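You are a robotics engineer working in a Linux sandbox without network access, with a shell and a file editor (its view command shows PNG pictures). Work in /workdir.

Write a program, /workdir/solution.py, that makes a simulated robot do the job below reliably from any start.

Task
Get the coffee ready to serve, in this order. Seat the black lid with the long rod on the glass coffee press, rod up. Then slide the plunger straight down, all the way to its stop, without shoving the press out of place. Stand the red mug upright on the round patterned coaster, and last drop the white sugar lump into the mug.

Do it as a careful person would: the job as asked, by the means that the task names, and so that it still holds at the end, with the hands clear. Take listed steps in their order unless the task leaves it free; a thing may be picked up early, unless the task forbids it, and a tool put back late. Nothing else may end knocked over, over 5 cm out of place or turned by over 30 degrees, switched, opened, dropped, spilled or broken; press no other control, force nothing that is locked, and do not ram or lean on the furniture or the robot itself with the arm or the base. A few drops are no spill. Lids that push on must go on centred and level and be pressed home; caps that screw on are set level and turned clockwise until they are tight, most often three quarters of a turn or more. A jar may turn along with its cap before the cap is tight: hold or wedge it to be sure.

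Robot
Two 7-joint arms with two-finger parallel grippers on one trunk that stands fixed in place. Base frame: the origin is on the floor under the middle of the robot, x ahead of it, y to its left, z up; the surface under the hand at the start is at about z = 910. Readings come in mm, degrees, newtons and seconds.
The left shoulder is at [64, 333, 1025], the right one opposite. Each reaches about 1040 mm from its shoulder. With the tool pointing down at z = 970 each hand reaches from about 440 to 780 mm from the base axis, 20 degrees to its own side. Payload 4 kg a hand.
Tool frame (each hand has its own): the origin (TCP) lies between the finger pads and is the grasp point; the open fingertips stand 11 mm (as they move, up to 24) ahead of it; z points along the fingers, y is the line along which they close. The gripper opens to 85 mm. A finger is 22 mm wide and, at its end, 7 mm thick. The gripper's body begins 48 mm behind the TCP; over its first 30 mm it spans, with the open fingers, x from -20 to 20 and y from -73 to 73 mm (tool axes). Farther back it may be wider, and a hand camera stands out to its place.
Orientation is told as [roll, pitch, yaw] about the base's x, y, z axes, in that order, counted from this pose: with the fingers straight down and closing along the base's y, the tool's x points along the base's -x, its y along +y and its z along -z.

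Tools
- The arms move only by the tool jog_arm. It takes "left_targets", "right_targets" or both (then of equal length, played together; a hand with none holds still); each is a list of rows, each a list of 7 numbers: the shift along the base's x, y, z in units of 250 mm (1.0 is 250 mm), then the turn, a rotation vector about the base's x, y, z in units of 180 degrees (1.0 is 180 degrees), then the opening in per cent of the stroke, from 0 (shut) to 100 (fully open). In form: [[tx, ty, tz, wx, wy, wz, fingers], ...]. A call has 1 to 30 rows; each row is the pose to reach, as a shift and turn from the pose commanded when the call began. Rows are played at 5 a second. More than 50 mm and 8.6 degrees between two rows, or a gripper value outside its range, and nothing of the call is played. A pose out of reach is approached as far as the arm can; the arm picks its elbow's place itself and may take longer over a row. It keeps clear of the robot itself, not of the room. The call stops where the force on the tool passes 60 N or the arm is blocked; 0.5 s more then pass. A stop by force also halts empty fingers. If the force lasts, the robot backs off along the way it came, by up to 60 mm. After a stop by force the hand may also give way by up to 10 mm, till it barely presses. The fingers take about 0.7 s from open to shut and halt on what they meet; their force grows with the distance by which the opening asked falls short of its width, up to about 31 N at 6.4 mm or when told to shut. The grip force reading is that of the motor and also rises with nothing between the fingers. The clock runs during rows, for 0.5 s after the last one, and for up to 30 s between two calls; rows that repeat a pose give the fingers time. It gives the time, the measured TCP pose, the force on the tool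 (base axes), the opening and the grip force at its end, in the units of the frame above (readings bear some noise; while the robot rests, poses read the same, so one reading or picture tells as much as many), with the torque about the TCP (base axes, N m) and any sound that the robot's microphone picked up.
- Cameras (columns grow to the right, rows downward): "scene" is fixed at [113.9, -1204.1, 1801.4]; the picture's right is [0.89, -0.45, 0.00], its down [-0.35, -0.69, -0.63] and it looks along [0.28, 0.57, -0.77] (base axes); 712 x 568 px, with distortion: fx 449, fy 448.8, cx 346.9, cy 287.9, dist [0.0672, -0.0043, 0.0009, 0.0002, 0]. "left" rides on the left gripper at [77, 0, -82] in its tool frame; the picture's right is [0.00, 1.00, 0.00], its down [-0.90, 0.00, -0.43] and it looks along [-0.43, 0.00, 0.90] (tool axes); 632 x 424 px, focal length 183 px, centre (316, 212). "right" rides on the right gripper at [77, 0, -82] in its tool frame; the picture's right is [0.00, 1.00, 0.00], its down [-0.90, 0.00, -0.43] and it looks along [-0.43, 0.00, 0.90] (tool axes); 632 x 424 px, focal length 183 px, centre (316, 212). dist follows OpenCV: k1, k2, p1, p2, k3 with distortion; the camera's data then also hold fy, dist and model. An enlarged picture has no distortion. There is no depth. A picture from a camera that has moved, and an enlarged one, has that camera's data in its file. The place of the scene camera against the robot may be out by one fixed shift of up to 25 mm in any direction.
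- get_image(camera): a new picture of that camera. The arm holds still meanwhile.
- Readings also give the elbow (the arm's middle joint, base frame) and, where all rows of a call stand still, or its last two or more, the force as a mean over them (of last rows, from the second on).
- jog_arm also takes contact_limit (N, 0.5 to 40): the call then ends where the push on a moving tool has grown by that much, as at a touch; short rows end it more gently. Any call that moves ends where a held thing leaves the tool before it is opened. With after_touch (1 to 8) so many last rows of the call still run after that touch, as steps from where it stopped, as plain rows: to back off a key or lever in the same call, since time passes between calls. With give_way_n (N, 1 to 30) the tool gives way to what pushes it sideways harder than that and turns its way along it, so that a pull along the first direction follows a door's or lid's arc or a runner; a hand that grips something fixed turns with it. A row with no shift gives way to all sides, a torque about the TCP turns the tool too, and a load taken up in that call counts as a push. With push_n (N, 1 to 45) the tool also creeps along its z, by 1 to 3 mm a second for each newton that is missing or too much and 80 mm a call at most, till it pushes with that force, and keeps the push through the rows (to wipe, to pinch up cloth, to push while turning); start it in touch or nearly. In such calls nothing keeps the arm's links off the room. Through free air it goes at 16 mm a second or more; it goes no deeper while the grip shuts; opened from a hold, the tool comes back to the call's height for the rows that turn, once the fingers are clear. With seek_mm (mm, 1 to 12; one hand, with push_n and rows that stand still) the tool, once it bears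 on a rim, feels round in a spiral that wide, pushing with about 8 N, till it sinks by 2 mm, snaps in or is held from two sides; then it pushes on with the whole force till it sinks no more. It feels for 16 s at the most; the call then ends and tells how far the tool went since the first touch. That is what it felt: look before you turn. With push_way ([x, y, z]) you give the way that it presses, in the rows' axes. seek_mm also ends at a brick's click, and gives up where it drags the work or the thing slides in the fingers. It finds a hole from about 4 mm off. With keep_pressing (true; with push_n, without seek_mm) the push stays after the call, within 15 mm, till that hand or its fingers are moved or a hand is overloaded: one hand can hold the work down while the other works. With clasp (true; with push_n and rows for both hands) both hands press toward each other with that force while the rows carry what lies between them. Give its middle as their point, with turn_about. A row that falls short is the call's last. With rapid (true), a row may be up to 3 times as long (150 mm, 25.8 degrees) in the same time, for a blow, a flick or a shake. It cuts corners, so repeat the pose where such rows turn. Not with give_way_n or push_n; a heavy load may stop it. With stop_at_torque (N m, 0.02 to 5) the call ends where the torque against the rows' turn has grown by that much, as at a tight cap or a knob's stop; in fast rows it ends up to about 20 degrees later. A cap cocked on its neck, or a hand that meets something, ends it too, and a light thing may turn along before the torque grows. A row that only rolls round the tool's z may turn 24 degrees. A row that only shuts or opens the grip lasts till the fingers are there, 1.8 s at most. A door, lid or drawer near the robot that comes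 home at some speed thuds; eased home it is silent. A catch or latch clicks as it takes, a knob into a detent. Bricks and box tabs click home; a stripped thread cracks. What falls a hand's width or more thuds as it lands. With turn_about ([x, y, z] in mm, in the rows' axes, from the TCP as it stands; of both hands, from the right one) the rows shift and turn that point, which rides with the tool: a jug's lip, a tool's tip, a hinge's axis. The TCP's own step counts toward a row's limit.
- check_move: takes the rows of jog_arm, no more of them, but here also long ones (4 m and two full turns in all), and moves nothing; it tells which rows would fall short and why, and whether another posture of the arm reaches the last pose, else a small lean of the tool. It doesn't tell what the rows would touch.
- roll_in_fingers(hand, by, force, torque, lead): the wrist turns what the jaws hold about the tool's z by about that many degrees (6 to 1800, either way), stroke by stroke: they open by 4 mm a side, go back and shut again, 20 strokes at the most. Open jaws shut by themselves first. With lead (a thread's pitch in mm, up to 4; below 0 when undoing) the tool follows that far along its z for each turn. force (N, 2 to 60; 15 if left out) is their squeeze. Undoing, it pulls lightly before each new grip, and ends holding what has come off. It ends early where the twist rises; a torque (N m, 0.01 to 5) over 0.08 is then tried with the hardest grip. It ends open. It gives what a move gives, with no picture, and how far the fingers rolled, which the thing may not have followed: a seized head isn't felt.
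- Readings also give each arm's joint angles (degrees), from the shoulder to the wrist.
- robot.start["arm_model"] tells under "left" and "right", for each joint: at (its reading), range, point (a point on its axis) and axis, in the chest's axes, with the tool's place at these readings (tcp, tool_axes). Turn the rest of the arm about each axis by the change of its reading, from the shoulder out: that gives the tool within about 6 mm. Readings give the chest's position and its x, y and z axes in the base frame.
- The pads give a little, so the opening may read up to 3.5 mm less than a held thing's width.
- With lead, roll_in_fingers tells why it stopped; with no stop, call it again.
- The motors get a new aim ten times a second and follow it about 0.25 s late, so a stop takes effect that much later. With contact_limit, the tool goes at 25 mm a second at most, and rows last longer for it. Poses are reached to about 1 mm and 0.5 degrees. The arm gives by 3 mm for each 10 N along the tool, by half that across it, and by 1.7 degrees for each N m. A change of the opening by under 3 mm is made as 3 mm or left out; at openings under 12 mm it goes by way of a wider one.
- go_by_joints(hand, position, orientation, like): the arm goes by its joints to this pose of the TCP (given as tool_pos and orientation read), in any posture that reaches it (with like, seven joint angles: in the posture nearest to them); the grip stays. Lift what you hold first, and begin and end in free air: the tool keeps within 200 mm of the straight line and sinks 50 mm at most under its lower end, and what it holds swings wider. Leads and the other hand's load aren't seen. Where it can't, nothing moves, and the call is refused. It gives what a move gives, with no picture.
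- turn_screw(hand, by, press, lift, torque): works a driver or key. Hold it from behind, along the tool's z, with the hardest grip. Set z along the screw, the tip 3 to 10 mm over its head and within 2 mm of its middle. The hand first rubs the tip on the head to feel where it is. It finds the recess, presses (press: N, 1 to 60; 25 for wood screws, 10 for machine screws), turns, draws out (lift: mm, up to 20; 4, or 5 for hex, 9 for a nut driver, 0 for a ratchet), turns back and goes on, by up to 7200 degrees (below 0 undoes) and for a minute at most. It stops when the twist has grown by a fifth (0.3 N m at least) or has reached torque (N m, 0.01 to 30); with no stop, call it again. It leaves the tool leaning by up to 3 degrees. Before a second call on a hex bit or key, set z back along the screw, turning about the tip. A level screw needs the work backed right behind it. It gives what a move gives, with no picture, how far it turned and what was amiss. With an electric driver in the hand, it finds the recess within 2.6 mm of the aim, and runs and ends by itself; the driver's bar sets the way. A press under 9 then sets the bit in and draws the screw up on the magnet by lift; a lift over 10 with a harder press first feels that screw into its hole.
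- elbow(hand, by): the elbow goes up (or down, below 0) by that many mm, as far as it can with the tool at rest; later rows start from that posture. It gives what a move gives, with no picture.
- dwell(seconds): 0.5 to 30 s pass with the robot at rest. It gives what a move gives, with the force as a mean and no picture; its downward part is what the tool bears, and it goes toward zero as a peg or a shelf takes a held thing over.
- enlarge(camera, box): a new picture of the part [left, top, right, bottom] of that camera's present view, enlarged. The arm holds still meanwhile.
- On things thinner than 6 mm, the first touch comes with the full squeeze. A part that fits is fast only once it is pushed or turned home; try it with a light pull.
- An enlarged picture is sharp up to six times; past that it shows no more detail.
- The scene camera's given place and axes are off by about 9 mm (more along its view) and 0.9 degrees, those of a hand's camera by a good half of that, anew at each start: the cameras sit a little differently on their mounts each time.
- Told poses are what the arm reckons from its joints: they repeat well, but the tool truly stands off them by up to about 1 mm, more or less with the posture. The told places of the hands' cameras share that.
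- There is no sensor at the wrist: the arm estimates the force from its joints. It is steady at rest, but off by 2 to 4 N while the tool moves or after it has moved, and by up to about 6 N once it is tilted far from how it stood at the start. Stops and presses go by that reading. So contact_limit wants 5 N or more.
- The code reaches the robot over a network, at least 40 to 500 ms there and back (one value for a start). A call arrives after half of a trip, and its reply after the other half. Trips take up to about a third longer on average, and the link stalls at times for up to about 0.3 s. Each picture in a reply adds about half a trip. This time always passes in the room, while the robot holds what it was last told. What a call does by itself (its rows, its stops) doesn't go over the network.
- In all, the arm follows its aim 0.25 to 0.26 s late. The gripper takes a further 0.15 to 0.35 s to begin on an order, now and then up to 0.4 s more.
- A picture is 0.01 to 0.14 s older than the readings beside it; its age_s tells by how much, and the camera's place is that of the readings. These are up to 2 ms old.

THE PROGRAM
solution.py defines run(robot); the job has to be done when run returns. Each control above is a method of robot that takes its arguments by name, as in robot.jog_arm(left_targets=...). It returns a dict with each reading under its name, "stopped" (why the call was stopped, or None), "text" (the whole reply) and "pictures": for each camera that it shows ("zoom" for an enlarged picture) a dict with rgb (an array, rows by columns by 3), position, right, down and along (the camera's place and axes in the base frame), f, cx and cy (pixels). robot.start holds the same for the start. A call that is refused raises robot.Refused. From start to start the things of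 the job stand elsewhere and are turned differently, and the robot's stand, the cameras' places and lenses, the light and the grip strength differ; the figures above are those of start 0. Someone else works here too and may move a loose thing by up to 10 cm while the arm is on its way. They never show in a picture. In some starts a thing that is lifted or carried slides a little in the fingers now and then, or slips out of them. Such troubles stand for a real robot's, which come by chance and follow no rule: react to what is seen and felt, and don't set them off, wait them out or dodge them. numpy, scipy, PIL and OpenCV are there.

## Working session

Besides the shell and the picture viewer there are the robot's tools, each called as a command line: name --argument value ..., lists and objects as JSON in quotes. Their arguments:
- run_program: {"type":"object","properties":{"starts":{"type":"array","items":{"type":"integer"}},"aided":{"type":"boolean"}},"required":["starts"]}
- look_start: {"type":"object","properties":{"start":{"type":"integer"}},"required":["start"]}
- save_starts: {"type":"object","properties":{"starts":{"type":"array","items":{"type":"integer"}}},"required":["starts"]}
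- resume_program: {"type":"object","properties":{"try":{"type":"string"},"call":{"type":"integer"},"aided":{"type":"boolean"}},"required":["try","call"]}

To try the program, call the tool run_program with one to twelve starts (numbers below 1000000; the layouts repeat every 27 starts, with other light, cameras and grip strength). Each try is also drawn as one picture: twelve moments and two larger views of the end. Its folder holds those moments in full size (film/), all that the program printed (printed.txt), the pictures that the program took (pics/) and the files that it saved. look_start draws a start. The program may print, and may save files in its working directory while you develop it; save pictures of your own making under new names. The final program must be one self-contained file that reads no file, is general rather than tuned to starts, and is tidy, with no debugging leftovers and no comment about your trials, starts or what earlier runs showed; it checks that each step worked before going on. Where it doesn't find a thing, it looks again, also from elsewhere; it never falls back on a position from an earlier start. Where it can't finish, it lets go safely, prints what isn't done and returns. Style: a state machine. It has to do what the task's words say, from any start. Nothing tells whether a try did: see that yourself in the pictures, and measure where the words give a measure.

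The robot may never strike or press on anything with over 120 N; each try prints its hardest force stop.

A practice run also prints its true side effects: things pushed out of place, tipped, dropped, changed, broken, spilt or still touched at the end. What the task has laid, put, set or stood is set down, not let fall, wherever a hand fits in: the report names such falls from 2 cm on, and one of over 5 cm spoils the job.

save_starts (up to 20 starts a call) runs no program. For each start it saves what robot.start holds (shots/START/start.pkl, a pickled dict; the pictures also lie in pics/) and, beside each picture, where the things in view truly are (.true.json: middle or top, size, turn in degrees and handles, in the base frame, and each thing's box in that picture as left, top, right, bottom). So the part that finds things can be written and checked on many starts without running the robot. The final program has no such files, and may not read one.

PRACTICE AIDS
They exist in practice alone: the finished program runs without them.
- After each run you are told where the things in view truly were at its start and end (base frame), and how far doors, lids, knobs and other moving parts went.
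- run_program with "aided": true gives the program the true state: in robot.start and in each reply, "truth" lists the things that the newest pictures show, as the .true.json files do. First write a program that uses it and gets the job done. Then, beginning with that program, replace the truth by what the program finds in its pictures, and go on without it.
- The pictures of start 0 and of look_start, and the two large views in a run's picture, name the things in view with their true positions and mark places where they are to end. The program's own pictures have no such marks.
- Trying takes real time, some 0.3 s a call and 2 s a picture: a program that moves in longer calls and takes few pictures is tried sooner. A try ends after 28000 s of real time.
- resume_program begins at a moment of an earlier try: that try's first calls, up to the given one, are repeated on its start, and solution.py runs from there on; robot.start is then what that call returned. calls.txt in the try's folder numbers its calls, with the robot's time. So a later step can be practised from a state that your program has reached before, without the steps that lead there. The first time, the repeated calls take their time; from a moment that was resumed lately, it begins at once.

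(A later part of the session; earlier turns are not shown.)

```bash
cd /workdir && ls && wc -l src/*.py && cat src/p4.py
```

```text
dev
pics
runs
shots
solution.py
src
start0
view
   87 src/p1.py
  181 src/p2.py
  190 src/p3.py
  281 src/p4.py
  723 src/p5.py
 1462 total

# ------------------------------------------------------------------ free space

Post = namedtuple("Post", "place radius top")


class Room:
    """How high the clutter may stand in each cell, from where bare counter was seen past it."""

    LEVELS = COUNTER + np.arange(0.0, 461.0, 10.0)

    def __init__(self, shoulder, start_places):
        self.grid = Grid(shoulder, 1150, 10)
        self.shoulder, self.start_places = shoulder, np.array(start_places)[:, :2]
        self.heights = np.full(self.grid.xy.shape[:2], np.inf)
        self.free = np.zeros((*self.heights.shape, len(self.LEVELS)), bool)
        self.edge = None
        self.open_air = np.zeros(self.heights.shape, bool)
        self.field = None

    def carve(self, view):
        """Clutter ends below the first long run of free cells; a pale label gives no such run."""
        for level, z in enumerate(self.LEVELS[self.LEVELS < view.pose()[0][2] - 40]):
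            self.free[..., level] |= view.plan(view.bare, self.grid, z) > 0.5
        seldom_seen = self.LEVELS > COUNTER + 200
        runs = self.free & ndimage.minimum_filter1d(self.free | seldom_seen, 9, origin=-4)
        tops = np.where(runs.any(2), self.LEVELS[runs.argmax(2)], np.inf)
        self.heights = np.minimum(self.heights, tops)
        self.field = None

    def clear(self, place, radius, below=np.inf):
        """Take a thing of the job off the map; such things are kept as posts instead."""
        self.heights[(self.grid.distance(place) < radius) & (self.heights <= below)] = COUNTER
        self.field = None

    def find_edge(self):
        """Mark the air before the counter's front edge, and beside it where the arms began."""
        top = self.grid.xy[(self.heights == COUNTER) & (self.grid.distance(self.shoulder) < 1000)]
        ways, offsets = unit(np.arange(0.0, 360.0))[:, :2], np.arange(50.0, 600.0, 2.5)
        counts = np.array([np.histogram(top @ way, offsets)[0] for way in ways], float)
        steps = ndimage.gaussian_filter1d(counts, 4, order=1)
        way, offset = np.unravel_index(steps.argmax(), steps.shape)
        inward, front = ways[way], offsets[offset]
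        strip = top[np.abs(top @ inward - front - 70) < 50]
        if len(strip) < 100:
            raise Setback("the counter is not in view")
        along = np.array([-inward[1], inward[0]])
        along *= np.sign((strip.mean(0) - self.shoulder[:2]) @ along)
        end = np.percentile(strip @ along, 1)
        beside = (self.grid.xy @ along < end + 20)
        beside &= self.grid.xy @ inward < (self.start_places @ inward).max() + 90
        self.open_air = (self.grid.xy @ inward < front + 20) | beside
        begin = front * inward + max(end + 120, self.shoulder[:2] @ along) * along
        self.edge = begin, along, inward
        self.field = None

    def work_area(self, grid):
        """Weights from 0 to 1 for the cells of a grid: on the counter's front part, in reach."""
        begin, _, inward = self.edge
        depth = (grid.xy - begin) @ inward
        return (depth > -10) * ramp(depth, 540, 380) * (grid.distance(self.shoulder) < 1070)

    def spots(self, round_):
        """Places along the counter to look down on; other ones in each round."""
        begin, along, inward = self.edge
        steps = np.array([0, 230, 460]) + (0, 110, 40)[round_ % 3]
        return begin + np.outer(steps, along) + (150, 230, 70)[round_ % 3] * inward

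    def gaps(self, points, posts):
        """Distance from each point to the clutter and the posts; the counter does not count."""
        if self.field is None:
            heights = np.where(self.open_air, COUNTER, self.heights)
            solid = heights[..., None] > np.maximum(self.LEVELS, COUNTER + 25)
            self.field = np.float32(ndimage.distance_transform_edt(~solid) * self.grid.cell)
        cells = (points - at_height(self.grid.corner, COUNTER)) / self.grid.cell
        gaps = ndimage.map_coordinates(self.field, np.moveaxis(cells, -1, 0), order=1,
                                       mode="nearest")
        for place, radius, top in posts:
            aside = np.linalg.norm(points[..., :2] - place[:2], axis=-1) - radius
            gaps = np.minimum(gaps, np.hypot(aside.clip(0), (points[..., 2] - top).clip(0)))
        return gaps


# ------------------------------------------------------------------ the arm

def hand_balls(opening):
    """Balls [x, y, z, radius] in the tool frame that cover the gripper, camera and wrist."""
    half = opening / 2
    paired = [[0, half + 4, 8, 13], [0, half + 8, -14, 15], [0, 0.55 * half + 30, -42, 21],
              [0, 0.2 * half + 44, -66, 21], [0, 22, -105, 42], [45, 18, -140, 38]]
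    single = [[0, 0, -78, 32], [77, 0, -82, 26], [-45, 0, -110, 18],
              [0, 0, -155, 50], [0, 0, -205, 50], [0, 0, -255, 50]]
    return np.concatenate([paired, np.array(paired) * [1, -1, 1, 1], single])


def roll_bend_roll(axes, first_small):
    """Angles about z, y and z that give these axes, with one of the two rolls within 90."""
    first, last = bearing(axes[..., :, 2]), 180 - bearing(axes[..., 2, :])
    bend = np.degrees(np.arccos(axes[..., 2, 2].clip(-1, 1)))
    flip = np.abs(wrap(first if first_small else last)) > 90
    return wrap(first + 180 * flip), np.where(flip, -bend, bend), wrap(last + 180 * flip)


class Arm:
    """One arm: its readings, its least twisted posture for a pose, and its moves."""

    SWIVELS = np.radians(np.arange(-48.0, 49.0, 4.0))[:, None]

    def __init__(self, robot, side):
        self.robot, self.side = robot, side
        self.sign = 1 if side == "left" else -1
        self.shoulder = np.array(robot.start["chest position"]) + [64, 333 * self.sign, 0]
        self.reply = robot.start
        self.asked = STROKE       # the opening last asked for
        self.aim = self.place     # the place last asked for; the rows of a move count from it

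    def reading(self, name):
        return np.array(self.reply[f"{self.side}_{name}"], float)

    @property
    def place(self):
        return self.reading("tool_pos")

    @property
    def axes(self):
        angles = self.reading("orientation")
        return Rotation.from_euler("xyz", angles, degrees=True).as_matrix() @ FINGERS_DOWN

    @property
    def pose(self):
        x, y, z = self.axes.T
        return pose_of(self.place, bearing(np.cross(UP, y)), np.degrees(np.arctan2(x[2], -z[2])))

    @property
    def opening(self):
        return float(self.reading("grip_width"))

    @property
    def force(self):
        return self.reading("wrist_force")

    def outward(self, place):
        return bearing(np.asarray(place)[..., :2] - self.shoulder[:2])

    def postures(self, poses):
        """Joint angles, elbows, wrists, a measure of strain, and the margin to the arm's limits."""
        axes = tool_axes(poses[:, 3], poses[:, 4])
        wrist = poses[:, :3] - HAND * axes[..., 2]
        span = (wrist - self.shoulder)[:, None]
        length = np.linalg.norm(span, axis=-1, keepdims=True)
        line, aside = span / length, unit(bearing(span) + 90)
        bulge = np.cos(self.SWIVELS) * np.cross(line, aside) + np.sin(self.SWIVELS) * aside
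        along = (UPPER_ARM ** 2 + length ** 2 - FOREARM ** 2) / (2 * length)
        elbow = along * line + np.sqrt((UPPER_ARM ** 2 - along ** 2).clip(1)) * bulge
        hinge = np.cross(bulge, line)
        upper, fore = (np.stack([np.cross(hinge, z), hinge, z], -1)
                       for z in (elbow / UPPER_ARM, (span - elbow) / FOREARM))
        j1, j2, j3 = roll_bend_roll(upper, first_small=False)
        j4 = np.degrees(np.arccos((upper[..., 2] * fore[..., 2]).sum(-1).clip(-1, 1)))
        j5, j6, j7 = roll_bend_roll(fore.swapaxes(-1, -2) @ (axes[:, None] * [-1, -1, 1]), True)
        best = np.arange(len(poses)), (j3 ** 2 + j5 ** 2).argmin(1)
        s = self.sign
        joints = np.stack([-s * j1, j2, s * j3, j4, s * j5, j6, s * j7], -1)[best]

        length = length.ravel()
        ahead = (span[:, 0] * unit(self.outward(poses))).sum(1)
        strain = (length - 690).clip(0) + (290 - length).clip(0) + (130 - ahead).clip(0) / 2
        strain += (np.abs(joints[:, 5]) - 100).clip(0) + (joints[:, [2, 4]] ** 2).sum(1) / 300
        margins = 2 * (727 - length), length - 258, ahead - 60, 2 * (112 - np.abs(joints[:, 5]))
        return joints, self.shoulder + elbow[best], wrist, strain, np.min(margins, 0)

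    def jog(self, place, axes, step=25.0, rests=1, **guard):
        """Move along a straight line, easing in and out. Returns why it stopped, if it did."""
        while True:
            shift = place - self.aim
            spin = Rotation.from_matrix(axes @ self.axes.T).as_rotvec(degrees=True)
            spin *= np.linalg.norm(spin) > 0.8    # a smaller turn only adds its own error
            needed = 1.6 * max(np.linalg.norm(shift) / step, np.linalg.norm(spin) / 7, 0.1)
            count = int(min(np.ceil(needed), 30 - rests))
            shares = (1 - np.cos(np.pi * np.arange(1, count + 1) / count)) / 2
            shares = np.append(shares, np.ones(rests)) * min(1.0, count / needed)
            rows = [[*(share * shift / 250), *(share * spin / 180), 100 * self.asked / STROKE]
                    for share in shares]
            self.reply = self.robot.jog_arm(**{f"{self.side}_targets": np.array(rows).tolist()},
                                            **guard)
            self.note_aim(self.aim + shares[-1] * shift)
            moved = np.linalg.norm(shift) - np.linalg.norm(place - self.place)
            if self.reply["stopped"] or count >= needed or moved < 10:
                return self.reply["stopped"]

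    def note_aim(self, aim):
        """Each move ends a little off its aim by chance; only a large or steady miss is real."""
        miss = self.place - aim
        real = self.reply["stopped"] or np.linalg.norm(miss) > 1.5
        self.aim = aim + miss * (1.0 if real else 0.3)

    def move(self, pose, **how):
        stopped = self.jog(pose[:3], tool_axes(pose[3], pose[4]), **how)
        if stopped:
            raise Setback(f"a move was stopped: {stopped}")

    def settle(self, pose):
        """Move to a pose and take out what is left of the error."""
        for _ in range(2):
            if np.linalg.norm(self.aim - pose[:3]) + np.abs(wrap(self.pose - pose)[3:]).max() > 1.2:
                self.move(pose, step=12.0, rests=2)

    def lower(self, place, force):
        """Shift slowly toward a place, until the tool meets `force`; tells whether it did."""
        return bool(self.jog(place[:3], self.axes, step=8.0, rests=2, contact_limit=force))

    def grip(self, opening):
        self.asked = opening
        self.jog(self.aim, self.axes, rests=4)
        return self.opening

    def arrange(self, pose):
        """Go to a nearby pose by the joints if the arm has drifted from its planned posture."""
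        joints = self.postures(pose[None])[0][0]
        if np.abs(joints - self.reading("joint angles")).max() > 10:
            angles = Rotation.from_matrix(tool_axes(pose[3], pose[4]) @ FINGERS_DOWN.T)
            self.reply = self.robot.go_by_joints(
                hand=self.side, position=pose[:3].tolist(), like=joints.tolist(),
                orientation=angles.as_euler("xyz", degrees=True).tolist())
            self.note_aim(pose[:3])
            if self.reply["stopped"]:
                raise Setback(f"a move was stopped: {self.reply['stopped']}")


class Planner:
    """Rates poses and routes by the arm's strain and its distance from everything around."""

    def __init__(self, arm, room):
        self.arm, self.room = arm, room

    def rate(self, poses, posts, balls):
        """The cost of each pose, and the least gap that the arm and its load keep there."""
        _, elbow, wrist, strain, margin = self.arm.postures(poses)
        axes = tool_axes(poses[:, 3], poses[:, 4])
        hand = poses[:, None, :3] + balls[:, :3] @ axes.swapaxes(1, 2)
        fore = np.linspace(wrist, elbow, 6, axis=1)
        upper = np.linspace(elbow, self.arm.shoulder, 8, axis=1)[:, 1:6]
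        radii = np.r_[balls[:, 3], 50, 50, 50, 50, 55, 72, 65, 58, 55, 55, 55]
        gaps = self.room.gaps(np.concatenate([hand, fore, upper], 1), posts) - radii
        crowding = ((45 - gaps).clip(0) ** 2).sum(1) / 60 + 20 * (10 - gaps).clip(0).sum(1)
        return strain + crowding, np.minimum(gaps.min(1), margin)

    def choose(self, options, posts, balls):
        """The cheapest of (cost, poses) options with its whole cost; (inf, None) if none is safe."""
        if not options:
            return np.inf, None
        poses = np.array([poses for _, poses in options])
        cost, gap = (v.reshape(poses.shape[:2]) for v in self.rate(poses.reshape(-1, 5), posts, balls))
        total = np.where(gap.min(1) > 0, [own for own, _ in options] + cost.mean(1), np.inf)
        return (total.min(), poses[total.argmin()]) if np.isfinite(total.min()) else (np.inf, None)

    def route(self, start, goal, posts, balls):
        """Waypoints to the goal: straight, or raised and drawn in toward the shoulder."""
        start, goal = start.copy(), goal.copy()
        for pose in (start, goal):
            outward = self.arm.outward(pose)
            pose[3] = outward + wrap(pose[3] - outward)
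        routes = [np.linspace(start, goal, 4)]
        for early, late, rise, pull in product((0, 0.3, 0.6), (0.7, 1), (0, 60, 130, 220),
                                               (0, 70, 140, 220)):
            vias = start + np.outer([early, late], goal - start)
            vias[:, 2] = max(start[2], goal[2]) + rise
            vias[:, :3] -= pull * unit(self.arm.outward(vias))
            routes.append(np.array([start, *vias, goal]))
        routes = np.array(routes)
        poses = np.linspace(routes[:, :-1], routes[:, 1:], 12, axis=2)
        cost, gap = (v.reshape(poses.shape[:3]) for v in self.rate(poses.reshape(-1, 5), posts, balls))
        lengths = np.linalg.norm(np.diff(routes, axis=1) * [1, 1, 1, 2, 2], axis=2)
        total = ((40 + cost.mean(2)) * (lengths + 1)).sum(1)
        total[0] *= 0.85
        ends = min(0, gap[0, 0, 0], gap[0, -1, -1])
        total[gap.min((1, 2)) < ends - 8] = np.inf
        if not np.isfinite(total.min()):
            raise Setback("there is no clear way for the arm")
        return routes[total.argmin()] if total.argmin() else np.array([start, goal])
```

```bash
cd /workdir && cat src/p5.py
```

```text
# ------------------------------------------------------------------ the job

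SEATED = COUNTER + PRESS_HEIGHT - LID_SKIRT      # height of the lid's base on the press
CARRY = 22.0                                     # how far a load is lifted for carrying
MUG_GRIP = 76.0                                  # height of the grip above the mug's base
SUGAR_OPENING = 42.0                             # the fingers go around the lump this far open
SCORES = {"lid": (lid_score, 0.3), "press": (press_score, 0.3), "mug": (mug_score, 0.45),
          "coaster": (coaster_score, 0.45), "sugar": (sugar_score, 0.15)}
TOPS = {"lid": 110.0, "press": 150.0, "mug": 90.0, "coaster": 50.0, "sugar": 30.0}
# Radius that a thing covers on the map, and the height up to which it may show there.
FOOTPRINTS = {"lid": (66, np.inf), "press": (58, np.inf), "mug": (58, np.inf),
              "coaster": (58, COUNTER + 150), "sugar": (25, COUNTER + 80)}
# Openings between which the shut fingers hold a thing properly.
GRIP_WIDTHS = {"lid": (ROD_WIDTH - 1.5, ROD_WIDTH + 4),
               "mug": (2 * MUG_RADIUS - 6, 2 * MUG_RADIUS + 4),
               "sugar": (SUGAR_HEIGHT - 3, SUGAR_WIDTH + 4)}

# What is held: the pose it was taken in, and its middle and its bulk in the tool frame.
Load = namedtuple("Load", "name home width middle balls")


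class State(Enum):
    """The states in their order; the value names what the state brings about."""

    GET_READY = "look over the counter"
    PICK_LID = "pick up the lid"
    SEAT_LID = "seat the lid on the press"
    PLUNGE = "slide the plunger down"
    PICK_MUG = "pick up the mug"
    PLACE_MUG = "stand the mug on the coaster"
    CHECK_MUG = "see the mug standing on the coaster"
    PICK_SUGAR = "pick up the sugar"
    DROP_SUGAR = "drop the sugar into the mug"
    CHECK_SUGAR = "see the sugar in the mug"
    DONE = "done"


# Where to go on after a setback, if not in the same state.
FALL_BACK = {State.SEAT_LID: State.PICK_LID, State.PLACE_MUG: State.PICK_MUG,
             State.DROP_SUGAR: State.CHECK_MUG}
MOST_VISITS = 10


def fingertip(heading, tilt, opening):
    """From the TCP to the lowest edge of the fingertips."""
    return tool_axes(heading, tilt) @ [-11, 0, 24 - 13 * (opening / STROKE) ** 2.5]


def rod_grip(tilt):
    """Height of the grip above the lid's base: on the rod, with the knob just over the fingers."""
    return KNOB_MIDDLE - 32 / np.sin(np.radians(tilt))


class Job:
    """The states of the job; each does one step, checks it and returns the next state."""

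    def __init__(self, robot):
        self.robot = robot
        self.mount = Mount()
        self.arm = self.room = self.planner = None
        self.views = []           # recent wide pictures from the hand
        self.leads = {}           # likely places of each thing, from the last survey
        self.places = {}          # measured places
        self.brim = None          # middle of the lid's brim as it stands
        self.handle = 0.0         # bearing of the mug's handle
        self.mug_base = COUNTER   # height on which the mug stands
        self.sugar_faces = 0.0    # bearing of the lump's faces
        self.press_view = None    # the open press from above
        self.knob_top = None      # set once the lid is on the press
        self.sugar_taken = False
        self.load = None
        self.target = None        # the pose in which the load is to be let go
        self.surveys = 0

    # ---- looking

    def view_of(self, picture):
        return View(picture, self.mount, (self.arm.place, self.arm.axes), self.arm.opening)

    def look(self, picture=None):
        picture = picture or self.robot.get_image(camera=self.arm.side)["pictures"][self.arm.side]
        if len(self.views) < 6:
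            self.mount.calibrate(picture)
        view = self.view_of(picture)
        if not self.load and self.mount.quality > 0.5:
            self.room.carve(view)
        self.views.append(view)
        return view

    def zoom(self, view, point, radius):
        """An enlarged picture of what lies within `radius` mm of a point in a wide view."""
        size = np.array(view.light.shape[::-1])
        half = view.f * radius / np.linalg.norm(point - view.pose()[0])
        half = np.clip(half, size[1] / 12, size[1] / 2) * size / size[1]
        middle = np.clip(view.project(point), half, size - half)
        box = np.r_[middle - half, middle + half].round().astype(int).tolist()
        return self.view_of(self.robot.enlarge(camera=self.arm.side, box=box)["pictures"]["zoom"])

    def look_down(self, place, height, aside=0, keenness=0.5):
        """Bring the camera over a place, or `aside` short of it, as nearly as is safe, and look."""
        self.open_hand()
        options = []
        for back, swing, tilt, rise in product((0, 20, 40, 60, 100, 150, 210, 280),
                                               range(-60, 61, 15), range(15, 66, 10), (0, 60, 120)):
            heading = self.arm.outward(place) + swing
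            slant = np.degrees(np.arctan2(back, height + rise - COUNTER))
            if back >= aside and -22 < slant - (tilt - 25) < 25:
                camera = at_height(place, height + rise) - back * unit(heading)
                pose = pose_of(camera - tool_axes(heading, tilt) @ Mount.ORIGIN, heading, tilt)
                cost = keenness * back + rise / 4 + abs(swing) / 5 + abs(tilt - 30) / 4
                options.append((cost, [pose]))
        self.travel(self.choose(options, "look from")[0])
        return self.look()

    def measure(self, name, view, guess):
        """Find a thing exactly in a view from above, up to 130 mm from the guess."""
        score, least = (band_score, 0.4) if name == "press" else SCORES[name]
        grid = Grid(guess, 240, 2)
        scores = score([view], grid) * (grid.distance(guess) < 130)
        found = peaks(scores, grid, least)
        for place in [guess, *found] if name in self.places else [*found, guess]:
            place = getattr(self, "measure_" + name)(view, place)
            if place is not None:
                self.places[name] = at_height(place, COUNTER)
                self.leads.pop(name, None)
                self.room.clear(place, *FOOTPRINTS[name])
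                return True
        return False

    def lid_brim(self, view, guess):
        """The middle of the lid's brim in space, from its place and size in an enlarged view."""
        close = self.zoom(view, guess, 80)
        fits = [fit_circle(close, close.light, guess + UP * dz, LID_RADIUS, 8, 0.12, True)
                for dz in (-15, 0, 15)]
        best = max(fits, key=lambda fit: fit.support)
        return best.centre if best.support > 0.5 else None

    def measure_lid(self, view, place):
        brim = self.lid_brim(view, at_height(place, COUNTER + LID_BRIM + 5))
        if brim is None or not -6 < brim[2] - COUNTER - LID_BRIM < 45:
            return None
        self.brim = brim
        return brim

    def measure_press(self, view, place):
        band = at_height(place, COUNTER + BAND_TOP)
        close = self.zoom(view, band, 70)
        fit = fit_circle(close, np.log(close.light + 0.15), band, BAND_RADIUS, 5, 0.25)
        if fit.support < 0.65:
            return None
        self.press_view, self.knob_top = view, None
        return fit.centre

    @staticmethod
    def mug_rim(view, guess):
        """The middle of the mug's rim in space."""
        fit = fit_circle(view, view.red, guess, MUG_BORE, 8, any_height=True)
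        return fit.centre if fit.support > 0.7 else None

    def measure_mug(self, view, place):
        rim = self.mug_rim(view, at_height(place, COUNTER + MUG_HEIGHT + COASTER_HEIGHT / 2))
        if rim is None or not -5 < rim[2] - COUNTER - MUG_HEIGHT < COASTER_HEIGHT + 5:
            return None
        views = [v for v in self.views[-2:] if v is view or self.shows_mug(v, rim)]
        handle, clarity = handle_bearing(views, rim - MUG_HEIGHT * UP)
        if clarity > 0.15:
            self.handle = handle
        elif "mug" not in self.places or apart(self.places["mug"], rim) > 10:
            return None
        self.mug_base = rim[2] - MUG_HEIGHT
        self.room.clear(rim + 62 * unit(self.handle), 30)
        return rim

    def shows_mug(self, view, rim):
        seen = self.mug_rim(view, rim)
        return seen is not None and apart(seen, rim) < 4

    def measure_coaster(self, view, place):
        grid = Grid(place, 50, 0.5)
        pink = view.plan(view.red - view.yellow, grid, COUNTER + COASTER_HEIGHT)
        pink = np.nan_to_num(pink)
        for _ in range(6):
            heart = pink * (grid.distance(place) < 16)
            weight = (heart - 0.5 * heart.max()).clip(0) + 1e-9
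            place = np.tensordot(weight, grid.xy) / weight.sum()
        grid = Grid(place, 100, 2)
        score = np.nan_to_num(coaster_score([view], grid))[grid.distance(place) < 4]
        return place if score.max() > 0.3 else None

    def coaster_under_mug(self):
        """The middle of the covered coaster, from the near half of its brown edge."""
        mug = self.places["mug"]
        close = self.zoom(self.look_down(mug, COUNTER + 230, aside=140), mug, 70)
        camera = at_height(close.pose()[0], COUNTER)
        near = close.disc(camera, apart(camera, mug))
        fit = fit_circle(close, np.where(near, -close.yellow, np.nan), mug, COASTER_RADIUS, 10)
        print("under", round(fit.support, 2), round(apart(fit.centre, mug), 1))
        return fit.centre if fit.support > 0.5 else None

    def measure_sugar(self, view, place):
        top = at_height(place, COUNTER + SUGAR_HEIGHT)
        lump = fit_lump(self.zoom(view, top, 45), top, 12)
        if lump is None:
            return None
        self.sugar_faces = lump.bearing
        return lump.centre

    def sugar_in_mug(self, view):
        rim = at_height(self.places["mug"], self.mug_base + MUG_HEIGHT)
        floor = rim - MUG_DEPTH * UP
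        close = self.zoom(view, floor, 45)
        inside = close.disc(rim, MUG_BORE - 1.5) & close.disc(floor, MUG_FLOOR_RADIUS - 1.5)
        return fit_lump(close, floor + (SUGAR_HEIGHT + 2) * UP, 28, inside) is not None

    def survey(self):
        """Look along the counter from several places and note where each thing may be."""
        first = len(self.views) if self.surveys else 0
        spots = self.room.spots(self.surveys)
        self.surveys += 1
        if apart(spots[-1], self.arm.place) < apart(spots[0], self.arm.place):
            spots = spots[::-1]
        for spot in spots:
            self.look_down(spot, COUNTER + 400)
            self.room.find_edge()
        grid = Grid(spots.mean(0), 690, 3)
        self.leads = {}
        for name, (score, least) in SCORES.items():
            scores = score(self.views[first:], grid) * self.room.work_area(grid)
            self.leads[name] = peaks(scores, grid, least)

    def locate(self, name):
        """Go and look at a thing from above; search the counter anew if it is not there."""
        for round_ in range(4):
            if round_:
                self.survey()
            others = [place for other, place in self.places.items()
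                      if other != name and {name, other} != {"mug", "coaster"}]
            guesses = [self.places[name]] if name in self.places else []
            guesses += [lead for lead in self.leads.get(name, [])
                        if all(apart(lead, place) > 45 for place in others)]
            for guess in guesses:
                if self.measure(name, self.look_down(guess, COUNTER + TOPS[name] + 200), guess):
                    return self.places[name]
            self.places.pop(name, None)
        raise Missing(f"the {name} is not to be seen")

    def still_there(self, name, pose):
        """Measure a thing anew from a pose over it; tells whether it has kept its place."""
        before, opening = self.places[name], self.arm.asked
        self.travel(pose)
        if not self.measure(name, self.look(), before) and apart(self.locate(name), before) < 8:
            self.arm.grip(opening)
            self.travel(pose)
        return apart(self.places[name], before) < 8

    # ---- moving

    def posts(self, *left_out):
        """The things of the job as upright cylinders for the arm to keep away from."""
        shapes = {"lid": [(52, 42), (14, KNOB_TOP)], "mug": [(42, MUG_HEIGHT + COASTER_HEIGHT)],
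                  "press": [(50, PRESS_HEIGHT)]}
        if self.knob_top:
            shapes["press"] = [(52, PRESS_HEIGHT + 20), (14, self.knob_top - COUNTER)]
            if "lid" not in self.places:
                del shapes["lid"]
        posts = []
        for name, parts in shapes.items():
            known = [self.places[name]] if name in self.places else self.leads.get(name, [])[:1]
            if known and name not in left_out and not (self.load and self.load.name == name):
                posts += [Post(known[0], radius, COUNTER + top) for radius, top in parts]
                if name == "mug" and name in self.places:
                    posts.append(Post(known[0] + 60 * unit(self.handle), 20, COUNTER + 85))
        return posts

    def balls(self, opening=None):
        balls = hand_balls(self.arm.opening if opening is None else opening)
        return np.concatenate([balls, self.load.balls]) if self.load else balls

    def choose(self, options, purpose, *left_out, opening=None):
        _, poses = self.planner.choose(options, self.posts(*left_out), self.balls(opening))
        if poses is None:
            raise Setback(f"there is no safe pose to {purpose}")
        return poses

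    def travel(self, goal, *left_out):
        """Go through free air, in short pieces so that the arm keeps its planned posture."""
        route = self.planner.route(self.arm.pose, goal, self.posts(*left_out), self.balls())
        for start, end in zip(route, route[1:]):
            pieces = int(np.ceil(np.linalg.norm((end - start) * [1, 1, 1, 5, 5]) / 200 - 0.03))
            for pose in np.linspace(start, end, pieces + 1)[1:]:
                self.arm.move(pose, step=22.0 if self.load else 36.0)
                self.feel_load()
                self.arm.arrange(pose)
        self.arm.settle(goal)
        self.feel_load()

    def beside(self, goal, distance):
        """A pose at carrying height and one straight above it, `distance` from a high goal."""
        swing, low = goal[3] - self.arm.outward(goal), self.load.home[2] + CARRY
        options = []
        for place in goal[:3] + distance * unit(np.arange(0.0, 360.0, 15.0)):
            pose = pose_of(place, self.arm.outward(place) + swing, goal[4])
            options.append((apart(place, self.load.home) / 4, [raised(pose, low - pose[2]), pose]))
        return self.choose(options, f"lift the {self.load.name}")

    def carry_up(self, goal, distance):
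        """Keep the load low for most of the way to a high goal, so that it cannot fall far."""
        for pose in (*self.beside(goal, distance), goal):
< truncated lines 310-429 >
...lt),
                 [pose_of(at_height(place, z + rise), outward + swing, tilt) for rise in rises])
                for swing in range(-80, 81, 4)]

    def pick_lid(self):
        """Measure the press from the very pose that will seat the lid, then grip the rod."""
        if {"lid", "press"} <= set(self.places):
            if apart(self.places["lid"], self.places["press"]) < LID_RADIUS:
                return self.note_lid_on_press()
        for name in ("lid", "press"):
            self.locate(name)
        for _ in range(4):
            lid, press = self.places["lid"], self.places["press"]
            grip, self.target = self.plan_carry("lid", [
                (abs(tilt - 35), self.headings(lid, COUNTER + rod_grip(tilt), tilt, (0, 100)),
                 self.headings(press, SEATED + rod_grip(tilt), tilt, (0, 80)))
                for tilt in range(30, 61, 5)])
            if (self.still_there("press", self.target)
                    and self.still_there("lid", raised(grip, 100))):
                break
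        else:
            raise Setback("the lid and the press do not stay in their places")
        lid = self.places["lid"]
        grip[:2] = lid[:2]
        self.arm.settle(raised(grip, 90))
        self.reach_around("lid", grip)
        if self.measure_lid(self.look(), lid) is None or apart(self.brim, lid) > 3:
            raise Setback("the lid is not between the fingers")
        disc = [[*(lid + 28 * unit(a) + 25 * UP), 25] for a in range(0, 360, 60)]
        self.take("lid", self.brim, disc)
        return State.SEAT_LID

    def press_unmoved(self, view):
        """The lid hides the glass, but the tip of its handle must be where it was, if it shows."""
        before, now = (press_handle_marks(v, self.places["press"]) for v in (self.press_view, view))
        handle = ndimage.uniform_filter1d(np.nan_to_num(before), 3, mode="wrap").argmax()
        print("unmoved", handle, before[handle].round(2), now[handle].round(2))
        return not (before[handle] > 0.3 and now[handle] < 0.35 * before[handle])

    def hanging_brim(self, view):
        """Measure the lid in the fingers. It may have moved up its rod, but not to a side."""
        expected = self.load_middle()
        brim = self.lid_brim(view, expected)
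        if brim is None or apart(brim, expected) > 5 or abs(brim[2] - expected[2]) > 12:
            raise Setback("the lid has shifted in the fingers")
        return brim

    def enters(self, brim, opening):
        """Dip the hanging lid a little into an opening; False if it catches on the rim."""
        rod = brim - self.arm.place
        on_rim = opening - rod * (1 + LID_BRIM / np.linalg.norm(rod))
        for height in (10, 3):
            self.arm.jog(on_rim + height * UP, self.arm.axes, step=5.0, rests=3)
        self.arm.lower(on_rim - 5 * UP, 12)
        brim = self.hanging_brim(self.look())
        self.load = self.load._replace(middle=(brim - self.arm.place) @ self.arm.axes)
        return brim[2] < opening[2] + LID_BRIM - 2.5

    def seat_lid(self):
        """The lid has about a millimetre of play in the glass; it is never dragged on the rim."""
        rim = at_height(self.places["press"], COUNTER + PRESS_HEIGHT)
        hover = raised(self.target, 35)
        self.carry_up(hover, 125)
        for nudge in (0, 0, *unit(np.array([0, 180, 90, 270]))):
            view = self.look()
            brim = self.hanging_brim(view)
            if not self.press_unmoved(view):
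                raise Setback("the press no longer stands where it was measured")
            if self.enters(brim, rim + nudge):
                return self.press_home()
            self.arm.move(hover, step=8.0, rests=2)
            self.feel_load()
        raise Setback("the lid does not go into the glass")

    def press_home(self):
        """Push on until the rod slides through the lid, which shows that the press bears it."""
        rest = self.load_middle()[2] - SEATED - LID_BRIM
        self.arm.lower(self.arm.aim - (rest + 7) * UP, 14)
        if abs(self.hanging_brim(self.look())[2] - SEATED - LID_BRIM) > 4:
            raise Setback("the lid does not come to rest on the press")
        self.let_go(SEATED + KNOB_TOP + 35 - self.arm.place[2])
        return self.note_lid_on_press()

    def note_lid_on_press(self):
        self.knob_top = SEATED + KNOB_TOP
        del self.places["lid"]
        return State.PLUNGE

    def lid_is_seated(self):
        """Look from where the hand is, and if need be from above, for the lid on the press."""
        seat = at_height(self.places["press"], SEATED + LID_BRIM)
        for aside in (None, 0, 100):
            view = self.look() if aside is None else self.look_down(seat, seat[2] + 330, aside)
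            grid = Grid(seat, 180, 2)
            cover = grid.ring_mean(view.plan(darkness(view), grid, seat[2]), 0, 48)
            for guess in [seat] + peaks(cover * (grid.distance(seat) < 110), grid, 0.9):
                brim = self.lid_brim(view, at_height(guess, seat[2]))
                if brim is not None and abs(brim[2] - seat[2]) < 4:
                    self.places["press"] = at_height(brim, COUNTER)
                    self.room.clear(brim, *FOOTPRINTS["press"])
                    return True
        return False

    def plunge(self):
        """Push the knob straight down with the shut fingertips until it stops."""
        options, knob = [], at_height(self.places["press"], SEATED + KNOB_TOP - PLUNGER_TRAVEL)
        for swing, tilt in product(range(-80, 81, 5), range(25, 61, 5)):
            heading = self.arm.outward(knob) + swing
            stop = pose_of(knob - fingertip(heading, tilt, 0), heading, tilt)
            options.append((abs(swing) / 6 + abs(tilt - 35),
                            [stop, raised(stop, PLUNGER_TRAVEL + 14)]))
        stop, top = self.choose(options, "push the plunger", "press")
        self.travel(top)
        if not self.lid_is_seated():
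            return State.PICK_LID
        if apart(self.places["press"], knob) > 8:
            return State.PLUNGE
        stop[:2] += (self.places["press"] - knob)[:2]
        self.travel(raised(stop, PLUNGER_TRAVEL + 14))
        self.arm.grip(0)
        self.arm.lower(raised(stop, 15), 35)
        sliding = self.arm.force[2]
        for _ in range(3):
            felt = self.arm.lower(raised(stop, -10), 15) or self.arm.force[2] > sliding + 8
            if felt and self.arm.place[2] < stop[2] + 4:
                break
        else:
            raise Setback("the plunger's stop was not felt where it should be")
        self.knob_top = SEATED + KNOB_TOP - PLUNGER_TRAVEL
        self.arm.move(raised(stop, 90), step=15.0)
        self.arm.grip(STROKE)
        return State.PICK_MUG if self.lid_is_seated() else State.PICK_LID

    def handle_cost(self, heading, tilt):
        """The mug's handle must lie ahead of the fingertips, or behind them under the hand."""
        angle = abs(wrap(self.handle - heading))
        spare = max(56 - angle, angle - 119 - 0.35 * tilt if tilt <= 60 else -1)
        return 2 * max(12 - spare, 0) if spare >= 0 else np.inf

    def pick_mug(self):
        if "coaster" not in self.places:
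            self.locate("coaster")
        self.locate("mug")
        for _ in range(4):
            mug, handle, coaster = self.places["mug"], self.handle, self.places["coaster"]
            grip, _ = self.plan_carry("mug", [
                (abs(tilt - 35) / 2,
                 self.headings(mug, self.mug_base + MUG_GRIP, tilt, (0, 70), self.handle_cost),
                 self.headings(coaster, COUNTER + COASTER_HEIGHT + MUG_GRIP, tilt, (0, 50)))
                for tilt in range(20, 77, 4)])
            if self.still_there("mug", raised(grip, 70)) and abs(wrap(self.handle - handle)) < 10:
                break
        else:
            raise Setback("the mug does not stay in its place")
        mug = at_height(self.places["mug"], self.mug_base)
        grip[:3] = mug + MUG_GRIP * UP
        self.reach_around("mug", grip)
        body = [[*(mug + 45 * UP), 48], [*(mug + 58 * unit(self.handle) + 48 * UP), 28]]
        self.take("mug", mug + MUG_HEIGHT * UP, body)
        return State.PLACE_MUG

    def sight_coaster(self):
        """With the mug in the hand, stop short of the coaster and measure it past the rim."""
        tilt, low = self.load.home[4], COUNTER + MUG_GRIP + CARRY
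        ahead, _, above = tool_axes(0.0, tilt) @ Mount.ORIGIN
        hidden = ahead + (MUG_RADIUS - ahead) * (above + 94) / (above - MUG_HEIGHT + MUG_GRIP)
        for extra in (60, 130, 200):
            coaster, options = self.places["coaster"], []
            for swing, side in product(range(-80, 81, 10), range(-45, 46, 15)):
                heading = self.arm.outward(coaster) + swing
                place = at_height(coaster, low) - (hidden + extra) * unit(heading + side)
                options.append((abs(swing) / 6 + abs(side) / 4 + apart(place, self.arm.place) / 10,
                                [pose_of(place, heading, tilt)]))
            self.travel(self.choose(options, "see the coaster from")[0])
            if self.measure("coaster", self.look(), coaster):
                return self.places["coaster"]
        del self.places["coaster"]
        raise Setback("the coaster is no longer in sight")

    def hanging_base(self):
        """The middle of the held mug's base, from its rim and its floor: it may hang askew."""
        view = self.look()
        rim = self.mug_rim(view, self.load_middle())
        if rim is None:
            raise Setback("the mug has shifted in the fingers")
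        floor = fit_circle(view, np.log(view.light + 0.05), rim - MUG_DEPTH * UP,
                           MUG_FLOOR_RADIUS, 15, any_height=True)
        axis = rim - floor.centre if floor.support > 0.7 else UP
        return rim - MUG_HEIGHT * axis / np.linalg.norm(axis)

    def place_mug(self):
        coaster = self.sight_coaster()
        pose = self.choose(self.headings(coaster, COUNTER + COASTER_HEIGHT + MUG_GRIP,
                                         self.load.home[4], (0, 50)), "set the mug down")[0]
        self.travel(raised(pose, CARRY - COASTER_HEIGHT))
        pose[:3] = coaster + COASTER_HEIGHT * UP + self.arm.place - self.hanging_base()
        self.arm.settle(raised(pose, 12))
        self.set_down(pose)
        self.places["mug"] = coaster
        self.handle += pose[3] - self.load.home[3]
        self.let_go(55)
        return State.CHECK_MUG

    def check_mug(self):
        self.locate("mug")
        coaster = self.coaster_under_mug() if self.mug_base > COUNTER + COASTER_HEIGHT / 2 else None
        if coaster is None or apart(coaster, self.places["mug"]) > 10:
            print("The mug does not stand on the middle of the coaster.")
            return State.PICK_MUG
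        return State.CHECK_SUGAR if self.sugar_taken else State.PICK_SUGAR

    def pick_sugar(self):
        self.locate("sugar")
        for _ in range(4):
            sugar, options = self.places["sugar"], []
            outward = self.arm.outward(sugar)
            for quarter, skew, tilt in product(range(4), range(-15, 16, 5), range(5, 61, 5)):
                swing = wrap(self.sugar_faces + 90 * quarter + skew - outward)
                if abs(swing) <= 100:
                    pose = self.pinch(sugar, outward + swing, tilt)
                    options.append((abs(swing) / 8 + abs(skew) + abs(tilt - 15) / 2,
                                    [pose, raised(pose, 70)]))
            grip = self.choose(options, "pick up the sugar", opening=SUGAR_OPENING)[0]
            self.arm.grip(SUGAR_OPENING)
            if self.still_there("sugar", raised(grip, 70)):
                break
        else:
            raise Setback("the sugar does not stay in its place")
        self.reach_around("sugar", self.pinch(self.places["sugar"], *grip[3:]))
        self.take("sugar", self.places["sugar"])
        self.sugar_taken = True
        return State.DROP_SUGAR

    @staticmethod
    def pinch(sugar, heading, tilt):
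        """The pose in which the pads, just clear of the counter, cover most of the lump."""
        slope = np.tan(np.radians(tilt))
        ahead = (min(22 * np.cos(np.radians(tilt)), 8 / slope) - 8 * slope) / 2
        edge = sugar - ahead * unit(heading) + 2 * UP
        return pose_of(edge - fingertip(heading, tilt, SUGAR_WIDTH), heading, tilt)

    def drop_sugar(self):
        """Let go of the lump with the fingertips a little way down in the mug."""
        rim, options = at_height(self.places["mug"], self.mug_base + MUG_HEIGHT), []
        for swing, tilt in product(range(-60, 61, 10), range(10, 71, 5)):
            heading = self.arm.outward(rim) + swing
            tip, depth = fingertip(heading, tilt, SUGAR_WIDTH), 28 * np.cos(np.radians(tilt))
            edges = [rim + ahead * unit(heading) + height * UP for ahead, height in
                     ((-tilt / 2, 25), (tilt / 4 - 10, 25), (tilt / 4 - 10, -depth))]
            options.append((abs(swing) / 6 + tilt / 2,
                            [pose_of(edge - tip, heading, tilt) for edge in edges]))
        short, over, inside = self.choose(options, "reach into the mug", "mug")
        self.carry_up(short, 100)
        self.confirm_rim(rim)
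        self.arm.move(over, step=12.0)
        self.arm.lower(inside, 7)
        self.feel_load()
        self.confirm_rim(rim)
        self.let_go(over[2] - inside[2] + 20, self.load.width + 10)
        return State.CHECK_MUG

    def confirm_rim(self, rim):
        """The shut fingers hide much of the mug, but the far part of its rim shows."""
        view = self.look()
        fit = fit_circle(view, view.red, rim, MUG_BORE, 8)
        print("rim", round(fit.support, 2), round(apart(fit.centre, rim), 1))
        if fit.support < 0.45 or apart(fit.centre, rim) > 6:
            raise Setback("the mug is not below the sugar")

    def check_sugar(self):
        mug = self.places["mug"]
        views = (self.look_down(mug, COUNTER + height, keenness=3) for height in (260, 330, 220))
        if not any(map(self.sugar_in_mug, views)):
            print("The sugar is not seen in the mug.")
            return State.PICK_SUGAR
        self.look_down(mug, COUNTER + 380, aside=200)
        return State.DONE


def run(robot):
    job, state, visits = Job(robot), State.GET_READY, Counter()
    while state is not State.DONE and visits[state] < MOST_VISITS:
        visits[state] += 1
        try:
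            state = getattr(job, state.name.lower())()
        except (Setback, robot.Refused) as setback:
            print(f"Could not {state.value}: {setback}")
            if job.arm:
                job.recover(SUGAR_OPENING if "SUGAR" in state.name else STROKE)
            state = FALL_BACK.get(state, state)
            if isinstance(setback, Missing):
                break
    steps = list(State)
    left = [step.value for step in steps[steps.index(state):-1]]
    print("Not done: " + "; ".join(left) if left else "The coffee is ready.")
```

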